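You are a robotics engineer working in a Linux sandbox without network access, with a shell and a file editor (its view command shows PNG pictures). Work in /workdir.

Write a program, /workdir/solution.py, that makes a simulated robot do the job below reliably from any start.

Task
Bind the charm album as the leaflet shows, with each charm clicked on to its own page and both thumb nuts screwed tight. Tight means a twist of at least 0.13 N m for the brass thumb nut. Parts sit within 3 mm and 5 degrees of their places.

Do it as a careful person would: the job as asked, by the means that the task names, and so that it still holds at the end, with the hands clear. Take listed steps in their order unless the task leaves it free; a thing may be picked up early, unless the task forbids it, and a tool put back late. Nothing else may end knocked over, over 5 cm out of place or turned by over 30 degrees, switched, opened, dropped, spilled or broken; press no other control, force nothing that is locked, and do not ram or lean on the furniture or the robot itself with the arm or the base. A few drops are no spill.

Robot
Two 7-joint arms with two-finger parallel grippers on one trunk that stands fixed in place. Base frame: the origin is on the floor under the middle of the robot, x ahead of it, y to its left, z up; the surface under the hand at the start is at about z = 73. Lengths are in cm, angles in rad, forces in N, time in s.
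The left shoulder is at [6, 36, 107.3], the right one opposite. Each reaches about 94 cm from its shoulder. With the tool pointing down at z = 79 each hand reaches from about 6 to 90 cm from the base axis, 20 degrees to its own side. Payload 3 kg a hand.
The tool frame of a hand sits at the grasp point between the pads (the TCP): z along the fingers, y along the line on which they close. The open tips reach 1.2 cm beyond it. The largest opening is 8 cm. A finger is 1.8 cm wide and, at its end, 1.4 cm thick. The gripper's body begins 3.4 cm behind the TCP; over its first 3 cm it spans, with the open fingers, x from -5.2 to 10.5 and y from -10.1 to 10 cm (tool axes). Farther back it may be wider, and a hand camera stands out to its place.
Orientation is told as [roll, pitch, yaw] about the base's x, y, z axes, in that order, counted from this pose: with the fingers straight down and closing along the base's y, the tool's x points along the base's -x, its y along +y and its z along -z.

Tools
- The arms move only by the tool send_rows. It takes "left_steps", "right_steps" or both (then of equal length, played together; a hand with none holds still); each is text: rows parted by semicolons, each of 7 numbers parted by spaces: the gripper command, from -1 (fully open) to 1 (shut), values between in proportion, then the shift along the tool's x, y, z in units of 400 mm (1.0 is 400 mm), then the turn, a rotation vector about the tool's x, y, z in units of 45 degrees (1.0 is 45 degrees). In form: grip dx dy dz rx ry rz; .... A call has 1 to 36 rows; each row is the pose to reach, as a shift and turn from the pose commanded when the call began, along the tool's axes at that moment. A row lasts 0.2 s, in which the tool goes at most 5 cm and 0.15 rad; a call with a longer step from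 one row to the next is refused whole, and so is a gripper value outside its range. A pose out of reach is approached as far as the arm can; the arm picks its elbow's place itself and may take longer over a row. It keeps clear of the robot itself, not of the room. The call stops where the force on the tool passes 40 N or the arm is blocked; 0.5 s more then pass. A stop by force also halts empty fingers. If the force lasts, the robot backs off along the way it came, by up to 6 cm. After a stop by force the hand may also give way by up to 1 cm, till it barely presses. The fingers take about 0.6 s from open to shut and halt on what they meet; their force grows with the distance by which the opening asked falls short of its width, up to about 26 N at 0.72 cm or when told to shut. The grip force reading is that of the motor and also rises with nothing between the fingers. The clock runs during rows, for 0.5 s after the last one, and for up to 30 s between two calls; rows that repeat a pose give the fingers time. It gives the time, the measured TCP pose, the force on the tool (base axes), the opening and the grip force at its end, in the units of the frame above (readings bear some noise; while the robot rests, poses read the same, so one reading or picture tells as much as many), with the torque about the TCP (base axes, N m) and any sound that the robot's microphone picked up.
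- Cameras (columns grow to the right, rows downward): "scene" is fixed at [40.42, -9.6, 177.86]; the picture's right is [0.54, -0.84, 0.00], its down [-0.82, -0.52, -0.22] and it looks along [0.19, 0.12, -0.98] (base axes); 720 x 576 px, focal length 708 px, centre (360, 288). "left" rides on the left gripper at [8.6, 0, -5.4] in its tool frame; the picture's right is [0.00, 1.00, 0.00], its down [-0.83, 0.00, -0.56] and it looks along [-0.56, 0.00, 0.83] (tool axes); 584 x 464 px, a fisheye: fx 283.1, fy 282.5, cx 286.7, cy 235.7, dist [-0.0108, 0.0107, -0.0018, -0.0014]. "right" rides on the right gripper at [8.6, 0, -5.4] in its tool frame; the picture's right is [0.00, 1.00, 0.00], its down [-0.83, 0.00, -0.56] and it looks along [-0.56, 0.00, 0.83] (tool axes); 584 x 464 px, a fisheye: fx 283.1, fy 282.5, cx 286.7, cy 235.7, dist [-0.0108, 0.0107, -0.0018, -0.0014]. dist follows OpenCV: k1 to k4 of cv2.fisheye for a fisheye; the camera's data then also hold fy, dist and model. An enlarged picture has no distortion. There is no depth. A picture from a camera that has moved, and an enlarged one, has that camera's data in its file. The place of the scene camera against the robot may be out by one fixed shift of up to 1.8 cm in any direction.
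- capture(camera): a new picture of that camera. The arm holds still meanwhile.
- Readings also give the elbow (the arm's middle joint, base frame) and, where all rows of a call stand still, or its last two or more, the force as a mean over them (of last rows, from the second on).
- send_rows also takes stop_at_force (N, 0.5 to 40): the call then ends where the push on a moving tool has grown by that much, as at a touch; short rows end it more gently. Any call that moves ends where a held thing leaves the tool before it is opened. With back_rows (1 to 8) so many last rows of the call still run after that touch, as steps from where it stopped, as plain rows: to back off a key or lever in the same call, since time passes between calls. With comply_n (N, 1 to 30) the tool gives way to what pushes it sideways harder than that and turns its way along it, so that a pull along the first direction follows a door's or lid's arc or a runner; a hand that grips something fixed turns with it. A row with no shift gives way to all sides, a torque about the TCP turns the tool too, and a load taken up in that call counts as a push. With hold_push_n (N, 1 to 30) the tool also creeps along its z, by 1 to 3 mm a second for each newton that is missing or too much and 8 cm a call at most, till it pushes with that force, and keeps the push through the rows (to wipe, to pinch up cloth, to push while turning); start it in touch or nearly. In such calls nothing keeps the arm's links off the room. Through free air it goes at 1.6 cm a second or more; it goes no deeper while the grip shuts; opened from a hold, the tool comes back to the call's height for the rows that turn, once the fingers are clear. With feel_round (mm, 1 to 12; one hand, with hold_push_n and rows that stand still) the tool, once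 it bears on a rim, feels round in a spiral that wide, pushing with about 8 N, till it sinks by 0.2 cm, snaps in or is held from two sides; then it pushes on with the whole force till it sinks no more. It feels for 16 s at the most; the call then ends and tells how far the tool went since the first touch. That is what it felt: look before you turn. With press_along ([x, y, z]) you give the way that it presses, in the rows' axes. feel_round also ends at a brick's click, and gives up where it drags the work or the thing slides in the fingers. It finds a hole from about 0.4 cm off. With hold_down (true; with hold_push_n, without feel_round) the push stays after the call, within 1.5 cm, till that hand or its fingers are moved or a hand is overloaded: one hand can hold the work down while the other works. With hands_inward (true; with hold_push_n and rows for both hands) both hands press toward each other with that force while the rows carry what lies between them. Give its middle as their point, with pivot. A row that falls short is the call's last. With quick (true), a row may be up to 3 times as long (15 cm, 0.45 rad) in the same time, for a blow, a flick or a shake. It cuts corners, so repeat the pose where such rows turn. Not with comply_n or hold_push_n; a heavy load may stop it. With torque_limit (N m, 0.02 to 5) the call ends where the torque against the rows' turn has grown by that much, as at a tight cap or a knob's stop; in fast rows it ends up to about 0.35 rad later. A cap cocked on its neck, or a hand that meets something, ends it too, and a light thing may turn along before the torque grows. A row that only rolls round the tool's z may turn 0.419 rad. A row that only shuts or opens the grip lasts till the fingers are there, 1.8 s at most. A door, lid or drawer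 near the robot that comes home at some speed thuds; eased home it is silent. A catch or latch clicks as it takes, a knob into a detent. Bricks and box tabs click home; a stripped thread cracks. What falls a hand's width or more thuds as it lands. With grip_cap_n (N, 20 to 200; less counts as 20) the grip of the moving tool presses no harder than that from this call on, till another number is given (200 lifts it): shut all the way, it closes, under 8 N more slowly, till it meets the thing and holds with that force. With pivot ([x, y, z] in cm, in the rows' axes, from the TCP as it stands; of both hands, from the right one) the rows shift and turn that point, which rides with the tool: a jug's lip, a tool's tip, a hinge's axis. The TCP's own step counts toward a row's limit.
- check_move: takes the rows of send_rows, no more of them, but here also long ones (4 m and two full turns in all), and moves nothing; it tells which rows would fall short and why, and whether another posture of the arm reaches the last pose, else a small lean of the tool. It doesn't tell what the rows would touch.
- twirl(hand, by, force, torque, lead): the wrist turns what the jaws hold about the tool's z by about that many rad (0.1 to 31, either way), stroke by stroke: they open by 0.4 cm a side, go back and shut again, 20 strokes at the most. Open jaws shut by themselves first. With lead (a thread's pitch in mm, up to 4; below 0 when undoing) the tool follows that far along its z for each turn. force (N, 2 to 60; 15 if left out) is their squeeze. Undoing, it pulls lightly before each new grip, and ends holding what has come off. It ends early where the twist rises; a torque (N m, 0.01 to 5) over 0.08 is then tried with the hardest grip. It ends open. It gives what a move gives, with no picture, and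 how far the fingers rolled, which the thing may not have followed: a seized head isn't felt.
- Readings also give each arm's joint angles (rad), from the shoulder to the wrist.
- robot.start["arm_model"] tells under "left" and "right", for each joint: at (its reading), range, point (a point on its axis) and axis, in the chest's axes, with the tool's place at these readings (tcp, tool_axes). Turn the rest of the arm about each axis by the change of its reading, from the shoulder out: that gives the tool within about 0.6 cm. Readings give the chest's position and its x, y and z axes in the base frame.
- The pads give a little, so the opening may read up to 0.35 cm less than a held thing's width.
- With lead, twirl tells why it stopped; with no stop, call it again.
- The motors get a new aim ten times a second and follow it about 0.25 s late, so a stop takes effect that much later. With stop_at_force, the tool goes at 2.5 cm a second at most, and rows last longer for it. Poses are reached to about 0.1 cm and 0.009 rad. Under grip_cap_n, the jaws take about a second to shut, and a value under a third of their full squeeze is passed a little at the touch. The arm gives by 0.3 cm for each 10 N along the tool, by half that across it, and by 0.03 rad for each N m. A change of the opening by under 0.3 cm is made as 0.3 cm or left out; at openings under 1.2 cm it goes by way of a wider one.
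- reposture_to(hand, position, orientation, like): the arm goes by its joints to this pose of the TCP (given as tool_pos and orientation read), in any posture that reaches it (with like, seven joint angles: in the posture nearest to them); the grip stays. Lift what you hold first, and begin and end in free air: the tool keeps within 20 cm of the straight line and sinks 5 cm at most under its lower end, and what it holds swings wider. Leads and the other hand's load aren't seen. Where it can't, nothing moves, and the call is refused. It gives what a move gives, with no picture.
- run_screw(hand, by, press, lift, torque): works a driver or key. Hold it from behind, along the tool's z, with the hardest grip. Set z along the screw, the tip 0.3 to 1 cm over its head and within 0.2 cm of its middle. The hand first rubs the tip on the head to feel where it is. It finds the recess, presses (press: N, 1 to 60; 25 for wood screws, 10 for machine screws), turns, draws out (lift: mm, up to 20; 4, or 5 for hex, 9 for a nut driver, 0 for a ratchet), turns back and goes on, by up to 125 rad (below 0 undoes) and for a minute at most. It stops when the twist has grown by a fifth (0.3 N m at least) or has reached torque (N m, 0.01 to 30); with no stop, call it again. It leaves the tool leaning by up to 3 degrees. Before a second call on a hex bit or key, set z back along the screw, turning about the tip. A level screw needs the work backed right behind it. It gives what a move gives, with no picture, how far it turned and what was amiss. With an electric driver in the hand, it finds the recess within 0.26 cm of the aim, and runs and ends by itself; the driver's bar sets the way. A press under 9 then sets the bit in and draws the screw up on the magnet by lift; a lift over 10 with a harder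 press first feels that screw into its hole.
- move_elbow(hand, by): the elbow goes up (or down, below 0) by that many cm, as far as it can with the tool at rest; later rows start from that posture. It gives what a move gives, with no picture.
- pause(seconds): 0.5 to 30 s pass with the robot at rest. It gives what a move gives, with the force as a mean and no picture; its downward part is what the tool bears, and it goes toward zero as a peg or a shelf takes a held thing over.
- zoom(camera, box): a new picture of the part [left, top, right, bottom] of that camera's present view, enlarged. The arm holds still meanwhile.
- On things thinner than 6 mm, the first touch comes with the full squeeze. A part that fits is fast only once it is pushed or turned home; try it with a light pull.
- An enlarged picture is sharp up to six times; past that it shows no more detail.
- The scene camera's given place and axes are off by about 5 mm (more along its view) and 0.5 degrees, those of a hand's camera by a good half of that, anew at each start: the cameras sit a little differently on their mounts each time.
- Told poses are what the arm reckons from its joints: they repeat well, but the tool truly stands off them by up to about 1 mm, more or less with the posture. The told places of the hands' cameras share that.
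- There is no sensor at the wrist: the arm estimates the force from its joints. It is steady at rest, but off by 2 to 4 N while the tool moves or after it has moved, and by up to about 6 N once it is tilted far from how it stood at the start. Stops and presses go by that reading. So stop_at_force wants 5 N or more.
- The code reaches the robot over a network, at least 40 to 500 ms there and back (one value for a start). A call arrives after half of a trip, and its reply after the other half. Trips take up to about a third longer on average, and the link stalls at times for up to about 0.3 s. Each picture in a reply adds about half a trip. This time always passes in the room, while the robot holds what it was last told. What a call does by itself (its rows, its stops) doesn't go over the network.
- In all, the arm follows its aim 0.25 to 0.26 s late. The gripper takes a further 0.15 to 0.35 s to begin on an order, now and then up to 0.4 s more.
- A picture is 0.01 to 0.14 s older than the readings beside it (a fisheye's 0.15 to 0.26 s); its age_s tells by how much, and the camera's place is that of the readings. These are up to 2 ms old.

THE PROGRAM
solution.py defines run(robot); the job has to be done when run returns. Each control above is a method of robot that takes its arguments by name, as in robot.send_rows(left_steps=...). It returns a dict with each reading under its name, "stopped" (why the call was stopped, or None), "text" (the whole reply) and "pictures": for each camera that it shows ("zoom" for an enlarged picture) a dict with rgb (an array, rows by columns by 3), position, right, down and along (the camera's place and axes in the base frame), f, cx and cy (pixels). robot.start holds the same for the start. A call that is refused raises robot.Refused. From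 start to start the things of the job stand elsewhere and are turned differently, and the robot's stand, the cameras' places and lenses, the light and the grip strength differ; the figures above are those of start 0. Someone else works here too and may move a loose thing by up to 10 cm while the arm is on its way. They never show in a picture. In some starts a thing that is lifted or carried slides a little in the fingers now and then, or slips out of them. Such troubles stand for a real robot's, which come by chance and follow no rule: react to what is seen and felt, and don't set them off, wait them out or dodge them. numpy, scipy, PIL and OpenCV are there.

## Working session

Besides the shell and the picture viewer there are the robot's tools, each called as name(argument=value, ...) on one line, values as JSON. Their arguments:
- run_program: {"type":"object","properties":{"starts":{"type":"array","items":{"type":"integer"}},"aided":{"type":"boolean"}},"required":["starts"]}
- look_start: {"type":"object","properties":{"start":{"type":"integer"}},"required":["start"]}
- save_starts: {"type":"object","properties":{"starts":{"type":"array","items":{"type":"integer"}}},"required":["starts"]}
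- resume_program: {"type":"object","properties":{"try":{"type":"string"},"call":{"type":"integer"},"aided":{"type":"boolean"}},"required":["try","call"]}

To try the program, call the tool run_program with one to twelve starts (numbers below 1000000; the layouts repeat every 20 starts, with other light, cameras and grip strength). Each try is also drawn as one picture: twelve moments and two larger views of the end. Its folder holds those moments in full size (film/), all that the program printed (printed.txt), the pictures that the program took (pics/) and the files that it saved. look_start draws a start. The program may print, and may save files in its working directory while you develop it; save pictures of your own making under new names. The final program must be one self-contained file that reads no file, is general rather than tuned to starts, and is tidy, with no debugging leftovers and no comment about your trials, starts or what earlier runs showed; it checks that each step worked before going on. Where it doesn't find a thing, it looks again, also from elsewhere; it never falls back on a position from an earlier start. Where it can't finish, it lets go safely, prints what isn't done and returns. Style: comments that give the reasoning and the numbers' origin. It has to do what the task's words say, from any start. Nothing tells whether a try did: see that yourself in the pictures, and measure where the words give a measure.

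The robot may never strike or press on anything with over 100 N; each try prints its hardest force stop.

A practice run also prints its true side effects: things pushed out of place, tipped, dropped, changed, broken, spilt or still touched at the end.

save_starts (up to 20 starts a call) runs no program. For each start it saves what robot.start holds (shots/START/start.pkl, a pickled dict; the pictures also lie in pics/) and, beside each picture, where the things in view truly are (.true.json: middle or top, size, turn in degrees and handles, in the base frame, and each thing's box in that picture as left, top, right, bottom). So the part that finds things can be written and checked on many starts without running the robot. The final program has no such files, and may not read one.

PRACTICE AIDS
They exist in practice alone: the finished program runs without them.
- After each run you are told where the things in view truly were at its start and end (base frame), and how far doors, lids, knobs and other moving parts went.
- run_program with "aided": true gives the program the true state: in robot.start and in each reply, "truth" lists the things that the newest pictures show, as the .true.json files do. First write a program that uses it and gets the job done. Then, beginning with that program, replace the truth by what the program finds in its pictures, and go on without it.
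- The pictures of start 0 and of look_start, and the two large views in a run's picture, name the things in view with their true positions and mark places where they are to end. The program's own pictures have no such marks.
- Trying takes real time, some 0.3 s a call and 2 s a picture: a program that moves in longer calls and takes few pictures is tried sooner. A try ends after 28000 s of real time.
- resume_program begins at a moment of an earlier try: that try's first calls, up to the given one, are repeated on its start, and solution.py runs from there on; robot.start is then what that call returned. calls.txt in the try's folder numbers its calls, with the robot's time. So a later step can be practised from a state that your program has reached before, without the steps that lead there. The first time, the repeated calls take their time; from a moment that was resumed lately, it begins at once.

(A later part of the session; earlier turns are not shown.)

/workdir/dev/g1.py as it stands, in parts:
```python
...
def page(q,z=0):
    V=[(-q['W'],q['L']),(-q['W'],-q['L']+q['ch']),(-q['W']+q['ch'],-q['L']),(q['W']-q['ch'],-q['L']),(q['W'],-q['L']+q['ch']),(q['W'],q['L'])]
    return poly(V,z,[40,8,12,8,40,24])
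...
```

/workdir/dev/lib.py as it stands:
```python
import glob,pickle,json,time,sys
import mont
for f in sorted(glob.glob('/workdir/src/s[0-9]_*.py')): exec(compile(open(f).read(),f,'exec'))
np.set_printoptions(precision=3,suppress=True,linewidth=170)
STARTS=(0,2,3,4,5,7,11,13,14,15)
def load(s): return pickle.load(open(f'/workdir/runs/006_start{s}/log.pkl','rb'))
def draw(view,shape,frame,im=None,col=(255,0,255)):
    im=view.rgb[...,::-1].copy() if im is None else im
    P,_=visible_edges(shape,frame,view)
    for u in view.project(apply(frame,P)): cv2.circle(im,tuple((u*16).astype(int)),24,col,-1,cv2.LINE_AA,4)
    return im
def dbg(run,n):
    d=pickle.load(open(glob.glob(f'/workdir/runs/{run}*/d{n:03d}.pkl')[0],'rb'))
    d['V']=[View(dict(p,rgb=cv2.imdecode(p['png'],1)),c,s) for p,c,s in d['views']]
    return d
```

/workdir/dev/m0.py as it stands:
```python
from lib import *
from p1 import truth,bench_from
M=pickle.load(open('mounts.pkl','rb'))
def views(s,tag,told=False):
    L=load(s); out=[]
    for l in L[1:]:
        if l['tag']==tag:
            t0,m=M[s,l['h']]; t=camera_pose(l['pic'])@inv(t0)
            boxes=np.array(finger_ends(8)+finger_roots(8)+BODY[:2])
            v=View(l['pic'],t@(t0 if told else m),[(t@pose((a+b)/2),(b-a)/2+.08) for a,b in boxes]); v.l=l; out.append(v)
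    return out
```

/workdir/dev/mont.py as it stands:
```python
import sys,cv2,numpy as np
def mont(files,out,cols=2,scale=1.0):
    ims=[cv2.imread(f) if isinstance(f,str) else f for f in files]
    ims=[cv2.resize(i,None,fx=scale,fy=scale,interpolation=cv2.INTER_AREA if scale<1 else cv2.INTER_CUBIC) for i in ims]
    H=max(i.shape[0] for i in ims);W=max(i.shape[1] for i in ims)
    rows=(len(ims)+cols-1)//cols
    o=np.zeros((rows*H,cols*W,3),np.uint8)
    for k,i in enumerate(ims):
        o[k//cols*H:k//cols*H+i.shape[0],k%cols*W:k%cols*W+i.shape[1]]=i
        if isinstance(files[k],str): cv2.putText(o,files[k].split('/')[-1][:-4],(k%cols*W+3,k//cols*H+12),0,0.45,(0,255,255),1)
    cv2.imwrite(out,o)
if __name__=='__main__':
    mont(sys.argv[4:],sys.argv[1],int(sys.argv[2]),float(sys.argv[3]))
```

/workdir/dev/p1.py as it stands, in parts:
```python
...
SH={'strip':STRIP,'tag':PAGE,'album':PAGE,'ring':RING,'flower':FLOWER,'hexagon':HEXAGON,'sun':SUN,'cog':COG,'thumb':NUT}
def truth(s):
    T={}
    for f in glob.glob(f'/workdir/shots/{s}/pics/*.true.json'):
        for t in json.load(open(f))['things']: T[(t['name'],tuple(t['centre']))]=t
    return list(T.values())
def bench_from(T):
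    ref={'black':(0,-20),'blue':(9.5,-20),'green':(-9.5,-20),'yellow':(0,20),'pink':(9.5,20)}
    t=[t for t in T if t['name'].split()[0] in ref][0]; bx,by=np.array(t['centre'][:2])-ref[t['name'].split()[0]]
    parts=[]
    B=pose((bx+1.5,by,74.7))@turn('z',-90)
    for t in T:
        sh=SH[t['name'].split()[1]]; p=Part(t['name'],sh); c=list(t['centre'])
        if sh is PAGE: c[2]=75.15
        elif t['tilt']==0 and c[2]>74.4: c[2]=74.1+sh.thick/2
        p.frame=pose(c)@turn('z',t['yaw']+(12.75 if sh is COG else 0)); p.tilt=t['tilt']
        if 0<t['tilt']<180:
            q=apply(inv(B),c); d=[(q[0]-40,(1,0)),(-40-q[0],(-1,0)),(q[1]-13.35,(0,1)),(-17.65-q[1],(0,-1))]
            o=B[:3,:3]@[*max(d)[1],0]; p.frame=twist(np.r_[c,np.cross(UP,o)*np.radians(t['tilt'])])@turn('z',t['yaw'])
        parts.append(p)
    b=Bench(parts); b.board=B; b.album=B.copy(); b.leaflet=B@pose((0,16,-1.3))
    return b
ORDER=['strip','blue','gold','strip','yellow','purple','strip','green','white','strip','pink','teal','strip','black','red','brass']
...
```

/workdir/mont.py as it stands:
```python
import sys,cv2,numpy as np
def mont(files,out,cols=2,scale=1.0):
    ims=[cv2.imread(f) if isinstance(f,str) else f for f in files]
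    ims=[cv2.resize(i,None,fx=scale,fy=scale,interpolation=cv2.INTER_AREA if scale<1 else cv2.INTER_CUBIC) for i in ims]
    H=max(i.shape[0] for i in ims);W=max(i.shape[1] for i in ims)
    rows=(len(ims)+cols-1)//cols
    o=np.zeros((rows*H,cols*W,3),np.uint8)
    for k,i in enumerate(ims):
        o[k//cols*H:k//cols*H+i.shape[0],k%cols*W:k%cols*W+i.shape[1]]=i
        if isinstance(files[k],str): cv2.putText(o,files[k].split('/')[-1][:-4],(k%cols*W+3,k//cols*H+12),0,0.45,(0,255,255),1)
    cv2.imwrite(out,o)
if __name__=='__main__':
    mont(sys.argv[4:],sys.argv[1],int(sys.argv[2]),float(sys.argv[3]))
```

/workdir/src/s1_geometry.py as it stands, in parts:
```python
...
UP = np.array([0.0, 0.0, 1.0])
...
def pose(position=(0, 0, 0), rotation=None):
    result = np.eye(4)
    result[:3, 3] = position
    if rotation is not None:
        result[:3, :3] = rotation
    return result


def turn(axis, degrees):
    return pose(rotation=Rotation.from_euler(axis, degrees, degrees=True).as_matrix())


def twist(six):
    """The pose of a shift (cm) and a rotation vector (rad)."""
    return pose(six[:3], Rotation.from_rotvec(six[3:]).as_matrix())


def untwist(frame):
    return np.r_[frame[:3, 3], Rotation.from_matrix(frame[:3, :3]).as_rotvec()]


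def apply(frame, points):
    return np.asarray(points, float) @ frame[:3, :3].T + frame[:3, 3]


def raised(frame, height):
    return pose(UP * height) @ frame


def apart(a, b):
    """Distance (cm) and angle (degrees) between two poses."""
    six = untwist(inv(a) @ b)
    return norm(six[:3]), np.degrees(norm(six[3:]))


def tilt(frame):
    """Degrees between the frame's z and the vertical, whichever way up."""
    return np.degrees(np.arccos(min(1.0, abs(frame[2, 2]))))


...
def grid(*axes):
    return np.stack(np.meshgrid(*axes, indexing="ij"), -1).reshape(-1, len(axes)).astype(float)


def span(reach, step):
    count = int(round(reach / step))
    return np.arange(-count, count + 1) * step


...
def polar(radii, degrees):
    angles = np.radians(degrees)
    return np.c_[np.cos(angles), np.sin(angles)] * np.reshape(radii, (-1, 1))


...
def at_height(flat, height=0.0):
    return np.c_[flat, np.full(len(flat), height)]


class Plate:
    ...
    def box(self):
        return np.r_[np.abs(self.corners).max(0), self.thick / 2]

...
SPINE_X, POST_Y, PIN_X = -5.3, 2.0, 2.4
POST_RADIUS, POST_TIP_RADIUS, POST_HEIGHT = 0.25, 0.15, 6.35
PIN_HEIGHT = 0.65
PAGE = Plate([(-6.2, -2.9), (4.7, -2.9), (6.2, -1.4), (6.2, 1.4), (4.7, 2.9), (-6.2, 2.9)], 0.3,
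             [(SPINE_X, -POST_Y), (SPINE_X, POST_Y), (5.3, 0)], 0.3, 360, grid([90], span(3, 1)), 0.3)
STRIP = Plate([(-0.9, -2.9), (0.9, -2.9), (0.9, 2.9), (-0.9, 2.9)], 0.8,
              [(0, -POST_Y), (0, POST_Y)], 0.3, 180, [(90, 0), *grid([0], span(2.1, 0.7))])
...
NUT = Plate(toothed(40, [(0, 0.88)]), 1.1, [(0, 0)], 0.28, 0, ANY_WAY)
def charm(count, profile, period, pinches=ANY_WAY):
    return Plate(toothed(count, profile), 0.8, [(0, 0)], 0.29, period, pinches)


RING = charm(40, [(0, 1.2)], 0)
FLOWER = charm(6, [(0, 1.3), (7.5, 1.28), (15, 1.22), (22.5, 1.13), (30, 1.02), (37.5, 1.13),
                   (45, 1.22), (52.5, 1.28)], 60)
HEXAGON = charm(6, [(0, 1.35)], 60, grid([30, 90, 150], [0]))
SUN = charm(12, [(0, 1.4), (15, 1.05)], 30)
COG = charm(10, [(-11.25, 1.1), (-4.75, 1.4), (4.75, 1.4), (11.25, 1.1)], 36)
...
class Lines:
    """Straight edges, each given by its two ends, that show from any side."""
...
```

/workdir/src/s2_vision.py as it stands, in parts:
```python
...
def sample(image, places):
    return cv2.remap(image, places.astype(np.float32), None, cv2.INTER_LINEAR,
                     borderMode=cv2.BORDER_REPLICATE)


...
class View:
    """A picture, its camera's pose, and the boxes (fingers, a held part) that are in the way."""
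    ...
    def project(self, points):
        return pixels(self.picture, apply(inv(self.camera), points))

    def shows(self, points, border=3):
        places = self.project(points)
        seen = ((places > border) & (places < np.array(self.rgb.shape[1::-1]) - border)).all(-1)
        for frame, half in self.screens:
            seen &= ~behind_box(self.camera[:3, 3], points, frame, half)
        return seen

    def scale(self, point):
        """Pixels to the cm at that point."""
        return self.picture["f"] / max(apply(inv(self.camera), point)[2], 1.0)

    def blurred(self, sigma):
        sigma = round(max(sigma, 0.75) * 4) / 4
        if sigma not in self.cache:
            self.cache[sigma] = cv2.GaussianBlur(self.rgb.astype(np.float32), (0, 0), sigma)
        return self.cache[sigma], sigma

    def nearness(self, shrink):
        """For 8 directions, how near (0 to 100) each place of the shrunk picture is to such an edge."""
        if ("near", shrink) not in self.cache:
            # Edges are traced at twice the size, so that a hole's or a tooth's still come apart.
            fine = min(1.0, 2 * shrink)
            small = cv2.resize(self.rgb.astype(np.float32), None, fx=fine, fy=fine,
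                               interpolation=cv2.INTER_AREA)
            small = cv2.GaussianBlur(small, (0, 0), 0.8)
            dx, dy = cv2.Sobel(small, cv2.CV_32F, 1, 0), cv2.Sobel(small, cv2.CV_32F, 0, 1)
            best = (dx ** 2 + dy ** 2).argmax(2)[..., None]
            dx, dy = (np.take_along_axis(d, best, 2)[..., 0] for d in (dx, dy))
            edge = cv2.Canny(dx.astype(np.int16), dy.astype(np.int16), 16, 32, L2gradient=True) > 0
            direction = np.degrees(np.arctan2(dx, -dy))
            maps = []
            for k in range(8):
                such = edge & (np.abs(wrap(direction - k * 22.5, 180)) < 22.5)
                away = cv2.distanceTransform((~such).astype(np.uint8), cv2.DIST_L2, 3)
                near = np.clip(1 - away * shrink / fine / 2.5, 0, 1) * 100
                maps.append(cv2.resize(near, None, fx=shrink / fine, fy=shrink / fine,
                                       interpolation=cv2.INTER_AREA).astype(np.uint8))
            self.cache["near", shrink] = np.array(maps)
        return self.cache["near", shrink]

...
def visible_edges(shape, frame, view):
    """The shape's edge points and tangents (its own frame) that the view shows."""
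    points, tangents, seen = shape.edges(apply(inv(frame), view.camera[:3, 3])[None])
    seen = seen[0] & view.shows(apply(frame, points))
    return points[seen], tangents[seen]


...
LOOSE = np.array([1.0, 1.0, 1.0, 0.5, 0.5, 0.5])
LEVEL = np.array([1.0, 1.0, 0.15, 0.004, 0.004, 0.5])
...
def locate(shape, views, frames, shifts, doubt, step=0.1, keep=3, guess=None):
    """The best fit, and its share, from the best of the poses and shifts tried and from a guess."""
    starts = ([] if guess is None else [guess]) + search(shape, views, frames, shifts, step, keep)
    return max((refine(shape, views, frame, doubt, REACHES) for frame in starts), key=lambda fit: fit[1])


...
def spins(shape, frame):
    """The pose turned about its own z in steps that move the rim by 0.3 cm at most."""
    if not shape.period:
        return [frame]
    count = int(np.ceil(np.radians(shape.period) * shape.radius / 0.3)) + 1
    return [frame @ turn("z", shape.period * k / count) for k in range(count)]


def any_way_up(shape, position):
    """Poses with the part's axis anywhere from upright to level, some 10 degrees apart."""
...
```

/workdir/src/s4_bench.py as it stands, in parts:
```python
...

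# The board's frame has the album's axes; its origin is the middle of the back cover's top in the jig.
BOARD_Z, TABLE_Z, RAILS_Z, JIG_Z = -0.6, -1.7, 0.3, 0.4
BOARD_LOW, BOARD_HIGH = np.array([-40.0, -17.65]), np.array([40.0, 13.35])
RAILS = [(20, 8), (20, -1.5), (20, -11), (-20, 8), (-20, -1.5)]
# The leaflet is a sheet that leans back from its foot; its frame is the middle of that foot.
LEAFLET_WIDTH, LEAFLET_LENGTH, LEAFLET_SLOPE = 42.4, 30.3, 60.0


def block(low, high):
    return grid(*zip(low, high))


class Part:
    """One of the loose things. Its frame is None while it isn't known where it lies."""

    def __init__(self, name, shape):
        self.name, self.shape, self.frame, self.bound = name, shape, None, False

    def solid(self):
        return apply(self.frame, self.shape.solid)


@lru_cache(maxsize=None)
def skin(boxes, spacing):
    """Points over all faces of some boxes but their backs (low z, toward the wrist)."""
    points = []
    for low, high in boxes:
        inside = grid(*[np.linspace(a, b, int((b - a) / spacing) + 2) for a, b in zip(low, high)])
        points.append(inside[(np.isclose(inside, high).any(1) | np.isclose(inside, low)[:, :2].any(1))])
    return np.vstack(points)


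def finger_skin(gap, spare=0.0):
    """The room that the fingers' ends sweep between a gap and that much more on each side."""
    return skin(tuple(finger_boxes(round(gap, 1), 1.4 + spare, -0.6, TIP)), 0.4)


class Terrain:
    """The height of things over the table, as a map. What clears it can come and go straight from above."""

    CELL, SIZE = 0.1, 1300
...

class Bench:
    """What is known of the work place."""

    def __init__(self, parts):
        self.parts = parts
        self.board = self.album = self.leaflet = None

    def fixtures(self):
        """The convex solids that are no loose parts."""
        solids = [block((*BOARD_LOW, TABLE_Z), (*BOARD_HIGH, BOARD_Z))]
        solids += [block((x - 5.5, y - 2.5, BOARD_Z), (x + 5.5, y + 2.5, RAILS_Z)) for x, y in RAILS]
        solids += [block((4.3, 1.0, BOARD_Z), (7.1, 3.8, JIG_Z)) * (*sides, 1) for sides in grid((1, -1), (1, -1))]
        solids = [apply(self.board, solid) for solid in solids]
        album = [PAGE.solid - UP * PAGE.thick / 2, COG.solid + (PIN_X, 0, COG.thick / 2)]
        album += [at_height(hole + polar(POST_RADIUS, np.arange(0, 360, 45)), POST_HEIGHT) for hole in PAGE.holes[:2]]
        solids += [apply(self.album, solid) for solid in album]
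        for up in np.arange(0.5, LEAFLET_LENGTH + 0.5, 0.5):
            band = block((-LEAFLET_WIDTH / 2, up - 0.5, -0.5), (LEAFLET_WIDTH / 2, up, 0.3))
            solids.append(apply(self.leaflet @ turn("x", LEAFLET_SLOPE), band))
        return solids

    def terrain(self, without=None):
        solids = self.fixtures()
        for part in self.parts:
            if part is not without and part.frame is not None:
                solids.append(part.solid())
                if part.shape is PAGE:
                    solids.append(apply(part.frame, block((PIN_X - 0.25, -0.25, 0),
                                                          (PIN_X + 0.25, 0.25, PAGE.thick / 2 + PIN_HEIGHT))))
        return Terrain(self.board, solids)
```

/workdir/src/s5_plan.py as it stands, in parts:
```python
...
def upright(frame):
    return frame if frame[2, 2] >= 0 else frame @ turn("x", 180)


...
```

View /workdir/v/a.png

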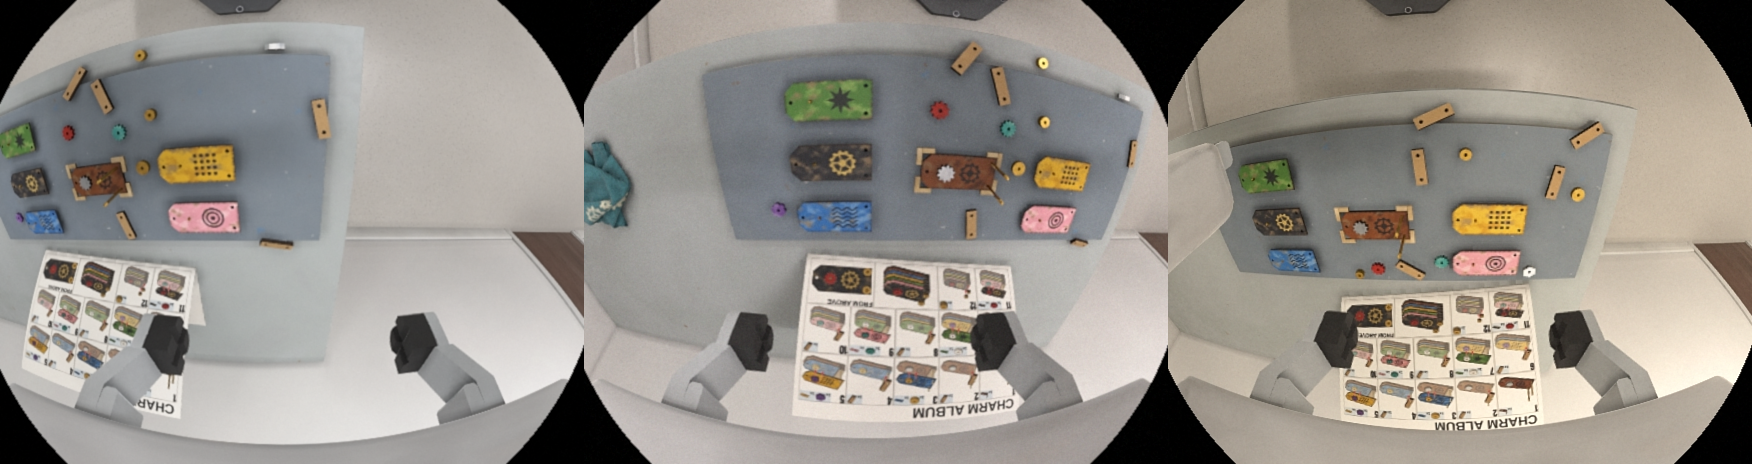

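```bash
cd /workdir && python3 - <<'E'
import re
p='src/s4_bench.py'; s=open(p).read()
old=s[s.index('# The board\'s frame has'):s.index('@lru_cache')]
new='''# The board's frame has the album's axes; its origin is the middle of the back cover's top in the jig.
BOARD_Z, TABLE_Z, RAILS_Z, JIG_Z = -0.6, -1.7, 0.3, 0.4
BOARD_LOW, BOARD_HIGH = np.array([-40.0, -17.65]), np.array([40.0, 13.35])
# The leaflet is a sheet that leans back from its foot; its frame is the middle of that foot.
LEAFLET_WIDTH, LEAFLET_LENGTH, LEAFLET_SLOPE, LEAFLET_Z = 42.4, 30.3, 60.0, -1.3

# Ranges of hue (degrees), saturation and lightness as View.tones gives them, against the board's grey.
# Each is the measured colour with some 10 degrees and a third to spare. Brass also shows as a pale glare.
COLOURS = {
    "wood": [(53, 70, 0.40, 0.74, 0.6, 1.6)], "brass": [(66, 88, 0.76, 2.0, 0.4, 2.5), (72, 100, 0.2, 2.0, 1.5, 3.0)],
    "purple": [(-55, -20, 0.25, 0.8, 0.4, 1.6)], "white": [(-180, 180, 0.0, 0.18, 1.3, 3.0)],
    "teal": [(-176, -146, 0.33, 1.0, 0.5, 1.6)], "red": [(22, 42, 0.85, 2.5, 0.3, 1.2)],
    "blue": [(-142, -112, 0.3, 1.1, 0.5, 1.4)], "yellow": [(68, 88, 0.8, 2.5, 0.6, 1.8)],
    "green": [(96, 135, 0.3, 1.0, 0.5, 1.3)], "pink": [(8, 42, 0.25, 0.7, 1.0, 2.0)],
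    "black": [(-180, 180, 0.0, 0.45, 0.2, 0.66)],
}
# The leaflet's leaves from the bottom up: the page, the place of its rails on the board, and its charm.
# A strip goes under each page.
LEAVES = [("blue", (20, 8), "gold ring", "brass", RING), ("yellow", (-20, -1.5), "purple flower", "purple", FLOWER),
          ("green", (20, -11), "white hexagon", "white", HEXAGON), ("pink", (-20, 8), "teal sun", "teal", SUN),
          ("black", (20, -1.5), "red cog", "red", COG)]
RAILS = {colour: pose((*place, RAILS_Z + PAGE.thick / 2)) for colour, place, *_ in LEAVES}


def block(low, high):
    return grid(*zip(low, high))


class Part:
    """One of the loose things. Its frame is None while it isn't known where it lies.

    It is rough while it has only been seen from afar and doesn't seem to lie flat.
    """

    def __init__(self, name, colour, shape):
        self.name, self.colour, self.shape = name, colour, shape
        self.frame, self.rough, self.bound = None, False, False

    def solid(self):
        return apply(self.frame, self.shape.solid)


'''
s=s.replace(old,new)
old=s[s.index('class Bench'):]
new='''class Bench:
    """What is known of the work place."""

    def __init__(self):
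        self.strips = [Part("spine strip", "wood", STRIP) for _ in LEAVES]
        self.pages = [Part(colour + " page", colour, PAGE) for colour in RAILS]
        self.charms = [Part(*leaf[2:]) for leaf in LEAVES]
        self.nuts = [Part("thumb nut", "brass", NUT) for _ in range(2)]
        self.parts = self.strips + self.pages + self.charms + self.nuts
        self.board = self.album = self.leaflet = None

    def floor(self, place):
        """The height of the board or, beside it, of the table."""
        inside = apply(inv(self.board), (*place[:2], 0))[:2]
        on_board = (inside > BOARD_LOW).all() and (inside < BOARD_HIGH).all()
        return self.board[2, 3] + (BOARD_Z if on_board else TABLE_Z)

    def jig_solids(self):
        """The jig's corner blocks, the back cover with its charm, and the posts."""
        blocks = [block((4.3, 1.0, BOARD_Z), (7.1, 3.8, JIG_Z)) * (*sides, 1) for sides in grid((1, -1), (1, -1))]
        cover = [PAGE.solid - UP * PAGE.thick / 2, COG.solid + (PIN_X, 0, COG.thick / 2)]
        for hole in PAGE.holes[:2]:
            ring = hole + polar(POST_RADIUS, np.arange(0, 360, 45))
            cover.append(np.vstack([at_height(ring), at_height(ring, POST_HEIGHT)]))
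        return [apply(self.board, solid) for solid in blocks] + [apply(self.album, solid) for solid in cover]

    def leaflet_solids(self):
        """The leaflet in narrow bands. Till it is found, it counts as a wall along the board's far edge."""
        frame, half = self.leaflet, LEAFLET_WIDTH / 2
        if frame is None:
            frame, half = self.board @ pose((0, BOARD_HIGH[1] + 1, LEAFLET_Z)), BOARD_HIGH[0]
        return [apply(frame @ turn("x", LEAFLET_SLOPE), block((-half, up - 0.5, -0.5), (half, up, 0.1)))
                for up in np.arange(0.5, LEAFLET_LENGTH + 0.5, 0.5)]

    def terrain(self, without=(), more=()):
        solids = [apply(self.board, block((*BOARD_LOW, TABLE_Z), (*BOARD_HIGH, BOARD_Z)))]
        solids += [apply(self.board @ rails, block((-5.5, -2.5, -1), (5.5, 2.5, -PAGE.thick / 2)))
                   for rails in RAILS.values()]
        solids += self.jig_solids() + self.leaflet_solids() + list(more)
        for part in self.parts:
            if part not in without and part.frame is not None:
                solids.append(part.solid())
                if part.shape is PAGE:
                    solids.append(apply(part.frame, block((PIN_X - 0.25, -0.25, 0),
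                                                          (PIN_X + 0.25, 0.25, PAGE.thick / 2 + PIN_HEIGHT))))
        return Terrain(self.board, solids)
'''
s=s.replace(old,new); open(p,'w').write(s)
p='src/s2_vision.py'; s=open(p).read()
s=s.replace('''    def nearness(self, shrink):''','''    def tones(self, greys):
        """Hue, saturation and lightness against the grey that most of those points show."""
        if "tones" not in self.cache:
            image = self.blurred(1)[0] + 1
            greys = greys[self.shows(greys)]
            grey = np.median(sample(image, self.project(greys)[None]) if len(greys) > 20 else image, (0, 1))
            red, green, blue = np.moveaxis(np.log(image / grey), 2, 0)
            x, y = red - green, (red + green) / 2 - blue
            self.cache["tones"] = np.degrees(np.arctan2(y, x)), np.hypot(x, y), (image / grey).mean(2)
        return self.cache["tones"]

    def nearness(self, shrink):''')
open(p,'w').write(s)
E
cat > src/s6_survey.py <<'E'


# --------------------------------------------------------------------------- finding things

def outline(corners, frame):
    ends = apply(frame, at_height(corners))
    return list(zip(ends, np.roll(ends, -1, 0)))


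# The board's rim with the back cover and the pages on their rails; a page that is gone does little harm.
BOARD_EDGES = Lines(outline(block(BOARD_LOW, BOARD_HIGH)[[0, 1, 3, 2]], pose(UP * BOARD_Z))
                    + outline(PAGE.corners, np.eye(4))
                    + [edge for rails in RAILS.values() for edge in outline(PAGE.corners, raised(rails, 0.15))], 1.0)
# The leaflet's foot and sides, and the printed lines between its panels.
LEAFLET_EDGES = Lines(apply(turn("x", LEAFLET_SLOPE), np.array(
    [((-21.2, y, 0), (21.2, y, 0)) for y in (0, 9.4)]
    + [((x, 0, 0), (x, 18, 0)) for x in (-21.2, -12.1, -4.0, 8.1, 21.2)])), 0.6)


def coloured(view, colour, greys):
    """A mask of the picture's places that have that colour."""
    tones = view.tones(greys)
    mask = np.zeros(tones[0].shape, bool)
    for ranges in COLOURS[colour]:
        mask |= np.all([(tone >= low) & (tone <= high)
                        for tone, low, high in zip(tones, ranges[::2], ranges[1::2])], 0)
    if colour == "white":
        # The table is nearly as light, so white has to stand out from what lies 2 cm round it.
        size = int(3.6 * view.scale(greys.mean(0))) | 1
        mask &= cv2.morphologyEx(tones[2], cv2.MORPH_TOPHAT, np.ones((size, size), np.uint8)) > 0.2
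    return mask.astype(np.float32)


def colour_map(views, colour, places, greys, known=()):
    """Which of the places (rows x columns x 3) some view shows in that colour, apart from known solids."""
    result = np.zeros(places.shape[:2], np.float32)
    for view in views:
        mask = coloured(view, colour, greys)
        for solid in known:
            hull = cv2.convexHull(np.clip(view.project(solid), -3000, 3000).astype(np.int32))
            cv2.fillConvexPoly(mask, hull, 0)
            cv2.polylines(mask, [hull], True, 0, 1 + int(0.5 * view.scale(solid.mean(0))))
        spots = view.project(places)
        seen = cv2.remap(mask, spots.astype(np.float32), None, cv2.INTER_LINEAR, borderValue=0)
        result = np.maximum(result, seen)
    return result


def sheet(xs, ys, z):
    return grid(xs, ys, [z]).reshape(len(xs), len(ys), 3)


def find_board(views, table):
    """The board's pose to a centimetre or so, from the pattern of its four bright pages; or None."""
    cell = 0.5
    places = sheet(np.arange(15, 115, cell), np.arange(-75, 75, cell), table - TABLE_Z + RAILS_Z + PAGE.thick)
    greys = places[::8, ::8].reshape(-1, 3)
    maps = {colour: cv2.blur(colour_map(views, colour, places, greys), (25, 12))
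            for colour in ("blue", "yellow", "green", "pink")}
    best = (0.0, None)
    for yaw in span(30, 1) - 90:
        total = sum(np.roll(maps[colour], -np.rint(apply(turn("z", yaw), RAILS[colour][:3, 3])[:2] / cell).astype(int),
                            (0, 1)) for colour in maps)
        at = np.unravel_index(total.argmax(), total.shape)
        if total[at] > best[0]:
            best = total[at], pose((*(places[at][:2] - (cell / 2, 0)), table - TABLE_Z)) @ turn("z", yaw)
    # A whole page counts about 0.8, so this asks for more than two of them.
    return best[1] if best[0] > 1.8 else None


def fit_board(views, board):
    frames = [raised(board, z) @ turn("z", yaw) for z, yaw in grid(span(0.3, 0.3), span(2, 0.5))]
    frame, share = locate(BOARD_EDGES, views, frames, grid(span(1.6, 0.2), span(1.6, 0.2), [0]),
                          LEVEL * (1, 1, 5, 0.01, 0.01, 1), 0.2, 2)
    return frame if share > 0.5 else None


def fit_leaflet(views, board):
    frames = [board @ pose((x, y, LEAFLET_Z)) @ turn("z", yaw)
              for x, y, yaw in grid(span(14, 2), BOARD_HIGH[1] + np.arange(1, 9, 2), span(10, 0.5))]
    frame, share = locate(LEAFLET_EDGES, views, frames, grid(span(1, 0.2), span(1, 0.2), [0]),
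                          LEVEL * (1, 1, 0.1, 0.01, 0.01, 1), 0.2)
    return frame if share > 0.45 else None


def fit_loose(shape, views, place, floor, reach):
    """Fits a part within reach (cm) of a place: lying flat on the floor there, or else any way up.

    Gives its pose, the share of its edge that fits and whether it lies flat.
    """
    views = sorted((view for view in views if view.shows(place + shape.radius * np.vstack([np.eye(3), -np.eye(3)])).all()),
                   key=lambda view: norm(view.camera[:2, 3] - place[:2]))[:2]
    if not views:
        return None, 0.0, False
    shifts = grid(span(reach, 0.12), span(reach, 0.12), [0])
    frames = spins(shape, pose((*place[:2], floor + shape.thick / 2)))
    frame, share = locate(shape, views, frames, shifts, LEVEL * (1, 1, 0.3, 1, 1, 1), 0.12)
    if share > 0.8:
        return frame, share, True
    shifts = grid(span(reach, 0.15), span(reach, 0.15), span(0.9, 0.15))
    other, its_share = locate(shape, views, any_way_up(shape, (*place[:2], floor + 0.8)), shifts, LOOSE, 0.15, 5)
    return (frame, share, True) if share > its_share - 0.05 else (other, its_share, False)


def find_parts(bench, views, anywhere=False):
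    """Looks for the parts whose place isn't known: first by colour, then by shape.

    Pages and the album, whose print has the parts' colours, are left out unless anywhere is set.
    """
    cell = 0.2
    places = apply(bench.board, sheet(np.arange(BOARD_LOW[0] - 8, BOARD_HIGH[0] + 12, cell),
                                      np.arange(BOARD_LOW[1] - 6, BOARD_HIGH[1] + 10, cell), BOARD_Z + 0.5))
    greys = apply(bench.board, grid(span(39, 1), np.arange(-17, 13), [BOARD_Z]))
    leaflet = np.vstack(bench.leaflet_solids()[::12])
    for colour in dict.fromkeys(part.colour for part in bench.pages + bench.parts):
        lost = [part for part in bench.parts if part.colour == colour and part.frame is None and not part.held]
        if not lost:
            continue
        known = [part.solid() for part in bench.parts
                 if part.frame is not None and (part.colour == colour or not anywhere)]
        known += [leaflet] + ([] if anywhere else bench.jig_solids())
        seen = colour_map(views, colour, places, greys, known)
        shapes = {part.shape for part in lost}
        fits = []
        for _ in range(len(lost) + 3):
            size = 25 if PAGE in shapes else 7
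            cover = cv2.blur(seen, (size, size))
            at = np.unravel_index(cover.argmax(), cover.shape)
            if cover[at] < 0.3:
                break
            # The middle of the patch round that peak is the first guess of the part's middle.
            away = norm(places - places[at], axis=2)
            radius = max(shape.radius for shape in shapes)
            place = np.average(places.reshape(-1, 3), 0, (seen * (away < 1.3 * radius)).ravel())
            here = [(*fit_loose(shape, views, place, bench.floor(place), 0.8 + radius / 4), shape) for shape in shapes]
            frame, share, _, shape = max(here, key=lambda fit: fit[1])
            taken = away < 1.2
            if share > 0.5:
                inside = np.abs(apply(inv(frame), places)) < shape.box() + (0.8, 0.8, 2.0)
                taken |= inside.all(2)
                fits += here
            seen[taken] = 0
        for frame, share, flat, shape in sorted(fits, key=lambda fit: -fit[1]):
            part = next((part for part in lost if part.shape is shape and part.frame is None), None)
            free = all(other.frame is None or apart(other.frame, frame)[0] > 1.4 for other in lost)
            if part and free and share > 0.5:
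                part.frame, part.rough, part.share = upright(frame), not flat, share
E
sed -i 's/self.frame, self.rough, self.bound = None, False, False/self.frame, self.rough, self.held, self.bound = None, False, False, False/' src/s4_bench.py
cd dev && python3 - <<'E'
s=open('p1.py').read()
a=s.index('def bench_from'); b=s.index('ORDER=')
new='''def bench_from(T):
    ref={'black':(0,-20),'blue':(9.5,-20),'green':(-9.5,-20),'yellow':(0,20),'pink':(9.5,20)}
    t=[t for t in T if t['name'].split()[0] in ref][0]; bx,by=np.array(t['centre'][:2])-ref[t['name'].split()[0]]
    b=Bench(); B=pose((bx+1.5,by,74.7))@turn('z',-90)
    for t in T:
        sh=SH[t['name'].split()[1]]; c=list(t['centre'])
        p=[p for p in b.parts if p.shape is sh and p.frame is None and (sh is not PAGE or p.colour==t['name'].split()[0])][0]
        if sh is PAGE: c[2]=75.15
        elif t['tilt']==0 and c[2]>74.4: c[2]=74.1+sh.thick/2
        p.frame=pose(c)@turn('z',t['yaw']+(12.75 if sh is COG else 0)); p.tilt=t['tilt']
        if 0<t['tilt']<180:
            q=apply(inv(B),c); d=[(q[0]-40,(1,0)),(-40-q[0],(-1,0)),(q[1]-13.35,(0,1)),(-17.65-q[1],(0,-1))]
            o=B[:3,:3]@[*max(d)[1],0]; p.frame=twist(np.r_[c,np.cross(UP,o)*np.radians(t['tilt'])])@turn('z',t['yaw'])
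    b.board=B; b.album=B.copy(); b.leaflet=B@pose((0,16,-1.3))
    return b
'''
open('p1.py','w').write(s[:a]+new+s[b:])
E
cat > f1.py <<'E'
from m0 import *
res={}
for s in (map(int,sys.argv[1:]) if sys.argv[1:] else STARTS):
    T=bench_from(truth(s)); b=Bench(); t0=time.time()
    B=find_board(views(s,'wide',True),73.0); e0=untwist(inv(T.board)@B); V=views(s,'tile'); t1=time.time()
    B=fit_board(V,B); e1=untwist(inv(T.board)@B); b.board=B; b.album=B.copy(); t2=time.time()
    b.leaflet=fit_leaflet(V,B); t3=time.time()
    for p in b.pages: p.frame=B@RAILS[p.colour]
    find_parts(b,V); t4=time.time()
    print(s,'board',e0[[0,1,5]]*(1,1,57),e1[[0,1,2,5]]*(1,1,1,57),'leaf',None if b.leaflet is None else untwist(inv(B)@b.leaflet)[[0,1,5]]*(1,1,57),np.diff([t0,t1,t2,t3,t4]).round(1))
    o=[]
    for p in b.strips+b.charms+b.nuts:
        if p.frame is None: o.append(p.name+' LOST'); continue
        q=min((q for q in T.parts if q.shape is p.shape and q.frame is not None),key=lambda q:apart(q.frame,p.frame)[0])
        o.append('%s %.2f e%.2f'%(p.name.split()[1][:3],p.share,apart(q.frame,p.frame)[0])+(' t%d/%d%s'%(tilt(p.frame),q.tilt,'R' if p.rough else '') if p.rough or q.tilt else ''))
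    print('   ',' | '.join(o))
    ims=[]
    for v in (V[1],V[0],V[2],V[3]):
        im=draw(v,BOARD_EDGES,B,col=(0,255,0))
        if b.leaflet is not None: draw(v,LEAFLET_EDGES,b.leaflet,im,(0,0,255))
        for p in b.strips+b.charms+b.nuts:
            if p.frame is not None:
                P,_=visible_edges(p.shape,p.frame,v)
                for u in v.project(apply(p.frame,P)): im[int(u[1]+.5),int(u[0]+.5)]=(255,0,255)
        ims.append(im)
    cv2.imwrite(f'../v/f{s}.png',np.hstack(ims))
    pickle.dump([(p.frame,p.rough) for p in b.parts]+[b.leaflet,B],open(f'found{s}.pkl','wb'))
E
python3 f1.py
```

```text
0 board [ 0.   -0.25  0.  ] [-0.059 -0.077  0.084 -0.091] leaf [-1.658 17.807 -4.971] [ 0.1  0.7  2.8 16.4]
    str 1.00 e0.13 | str 0.95 e0.28 t7/0R | str 0.91 e0.16 | str 0.89 e0.13 | str 0.85 e0.18 | rin 0.92 e0.22 t5/0R | flo 0.95 e0.17 t8/0R | hex 0.81 e37.89 t53/0R | sun 0.89 e0.14 t40/41R | cog 0.83 e0.28 | nut 0.99 e0.17 t6/0R | nut 0.93 e32.54
2 board [0.   0.25 0.  ] [ 0.077  0.032 -0.058  0.265] leaf [-5.302 15.932  2.084] [0.1 0.7 2.9 9.7]
    str 1.00 e0.12 | str 0.99 e0.17 | str 0.98 e0.21 | str 0.97 e0.34 t0/0R | str 0.86 e0.10 | rin 0.97 e1.05 t80/90R | flo 0.85 e0.23 t89/90R | hex 1.00 e0.14 | sun 0.91 e0.16 | cog 0.91 e0.17 | nut 0.99 e19.60 | nut 0.94 e0.10
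3 board [0.   0.25 0.  ] [-0.02   0.    -0.059  0.056] leaf [-9.111 17.674  6.314] [0.1 0.7 2.9 5.9]
    str 1.00 e0.15 | str 0.99 e0.17 | str 0.96 e0.11 | str 0.91 e0.06 | str 0.88 e0.84 t0/22 | rin 0.90 e0.21 | flo 0.99 e0.08 | hex 0.84 e34.12 t51/0R | sun 0.93 e0.08 | cog 0.91 e0.06 | nut 1.00 e0.13 | nut 0.98 e31.94
4 board [ 0.   -0.25  0.  ] [-0.052 -0.033  0.05   0.038] leaf [-2.639 19.494 -6.51 ] [ 0.1  0.7  2.9 10.8]
    str 1.00 e0.07 | str 1.00 e0.15 | str 0.90 e0.05 | str 0.89 e0.08 | str 0.87 e0.06 | rin 0.94 e0.10 | flo 0.99 e0.15 | hex 0.83 e19.72 t53/0R | sun 0.96 e0.14 | cog 0.69 e1.15 t77/48R | nut 0.97 e36.72 t0/90 | nut 0.96 e0.33 t84/90R
5 board [-0.5   0.25  0.  ] [-0.074  0.042 -0.172 -0.05 ] leaf [ 2.348 17.673 -5.682] [ 0.1  0.7  3.  10.7]
    str 1.00 e0.18 | str 0.99 e0.17 | str 0.92 e0.19 | str 0.90 e0.19 t0/180 | str 0.88 e0.73 t8/0R | rin 0.80 e0.21 | flo 0.98 e0.20 | hex 0.79 e18.65 t50/0R | sun 0.94 e0.18 | cog 0.91 e0.20 | nut 1.00 e37.56 | nut 0.93 e0.20
7 board [-0.5   0.25  0.  ] [-0.12   0.065 -0.106  0.103] leaf [10.312 17.547  1.468] [ 0.1  0.8  2.9 15.7]
    str 1.00 e0.14 | str 0.99 e0.16 | str 0.99 e0.11 | str 0.95 e0.17 | str 0.89 e1.01 t84/39R | rin 0.82 e0.13 | flo 0.98 e0.16 | hex 0.81 e0.39 t13/0R | sun 0.89 e0.20 | cog 0.97 e0.10 | nut 0.96 e0.11 | nut 0.94 e11.35
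11 board [ 0.   -0.25  0.  ] [-0.034 -0.085  0.133  0.073] leaf [-2.561 17.875 -1.547] [ 0.1  0.7  2.9 19.1]
    str 1.00 e0.30 t1/0R | str 0.96 e0.15 t1/0R | str 0.94 e0.16 | str 0.83 e0.24 | str 0.81 e0.11 | rin 0.96 e0.21 t2/0R | flo 0.99 e0.16 | hex 0.90 e27.50 t53/0R | sun 0.93 e0.15 t47/47R | cog 0.96 e0.21 | nut 1.00 e32.14 t0/0R | nut 0.92 e0.14
13 board [ 0.   -0.25  0.  ] [-0.087 -0.033  0.07   0.116] leaf [ 4.898 18.905 -4.962] [ 0.1  0.7  2.8 14.4]
    str 0.99 e0.13 t19/20R | str 0.94 e0.13 | str 0.91 e0.07 | str 0.88 e0.83 t57/29R | str 0.82 e0.20 | rin 0.94 e0.11 | flo 0.93 e0.14 | hex 0.79 e35.68 t53/90R | sun 0.92 e0.09 | cog 0.90 e0.13 | nut 0.85 e9.73 t0/180 | nut 0.85 e0.12 t0/180
14 board [0.   0.25 0.  ] [-0.078 -0.021  0.121  0.085] leaf [ 1.164 18.954 -1.028] [ 0.1  0.7  2.8 20.6]
    str 0.99 e0.38 t25/27R | str 0.96 e0.12 t0/0R | str 0.96 e0.11 | str 0.93 e0.86 t26/24R | str 0.88 e0.56 t21/20R | rin 0.94 e0.19 | flo 0.91 e0.17 | hex 0.89 e33.67 t48/0R | sun 0.86 e0.19 | cog 0.86 e0.20 | nut 0.98 e0.18 | nut 0.94 e21.55
15 board [-0.5   0.25  0.  ] [-0.06  -0.024  0.207  0.032] leaf [-3.762 17.121 -2.89 ] [ 0.1  0.8  2.9 29.7]
    str 0.99 e0.24 | str 0.93 e0.22 t20/19R | str 0.91 e0.14 t15/16R | str 0.89 e0.15 t1/0R | str 0.84 e0.38 t7/0R | rin 0.88 e0.15 t1/0R | flo 0.95 e0.07 t4/0R | hex 0.93 e22.46 t53/0R | sun 0.66 e0.44 t47/30R | cog 0.93 e0.25 | nut 0.97 e21.92 | nut 0.96 e0.12 t1/0R
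```

```bash
cd /workdir/v && python3 -c "
import cv2,numpy as np
M=np.vstack([cv2.imread(f'f{s}.png')[100:] for s in (0,4,13)]); cv2.imwrite('a.png',cv2.resize(M,None,fx=.85,fy=.85,interpolation=cv2.INTER_AREA))"; cd ../dev; python3 - <<'E'
from lib import *
for s in (0,3,4,5,11,13):
    f=pickle.load(open(f'found{s}.pkl','rb')); print(s,apply(inv(f[-1]),f[12][0][:3,3]),apply(inv(f[-2]),f[12][0][:3,3]))
E
```

```text
0 [-23.454  13.732  -1.762] [-21.359  -5.958  -0.461]
3 [ 5.164 13.122 -0.769] [13.684 -6.102  0.531]
4 [-18.958  13.802  -1.784] [-15.564  -7.515  -0.483]
5 [-19.445  13.718  -1.481] [-21.291  -6.104  -0.181]
11 [-19.016  13.525  -1.494] [-16.331  -4.795  -0.195]
13 [-17.128  13.752  -1.759] [-21.495  -7.049  -0.457]
```

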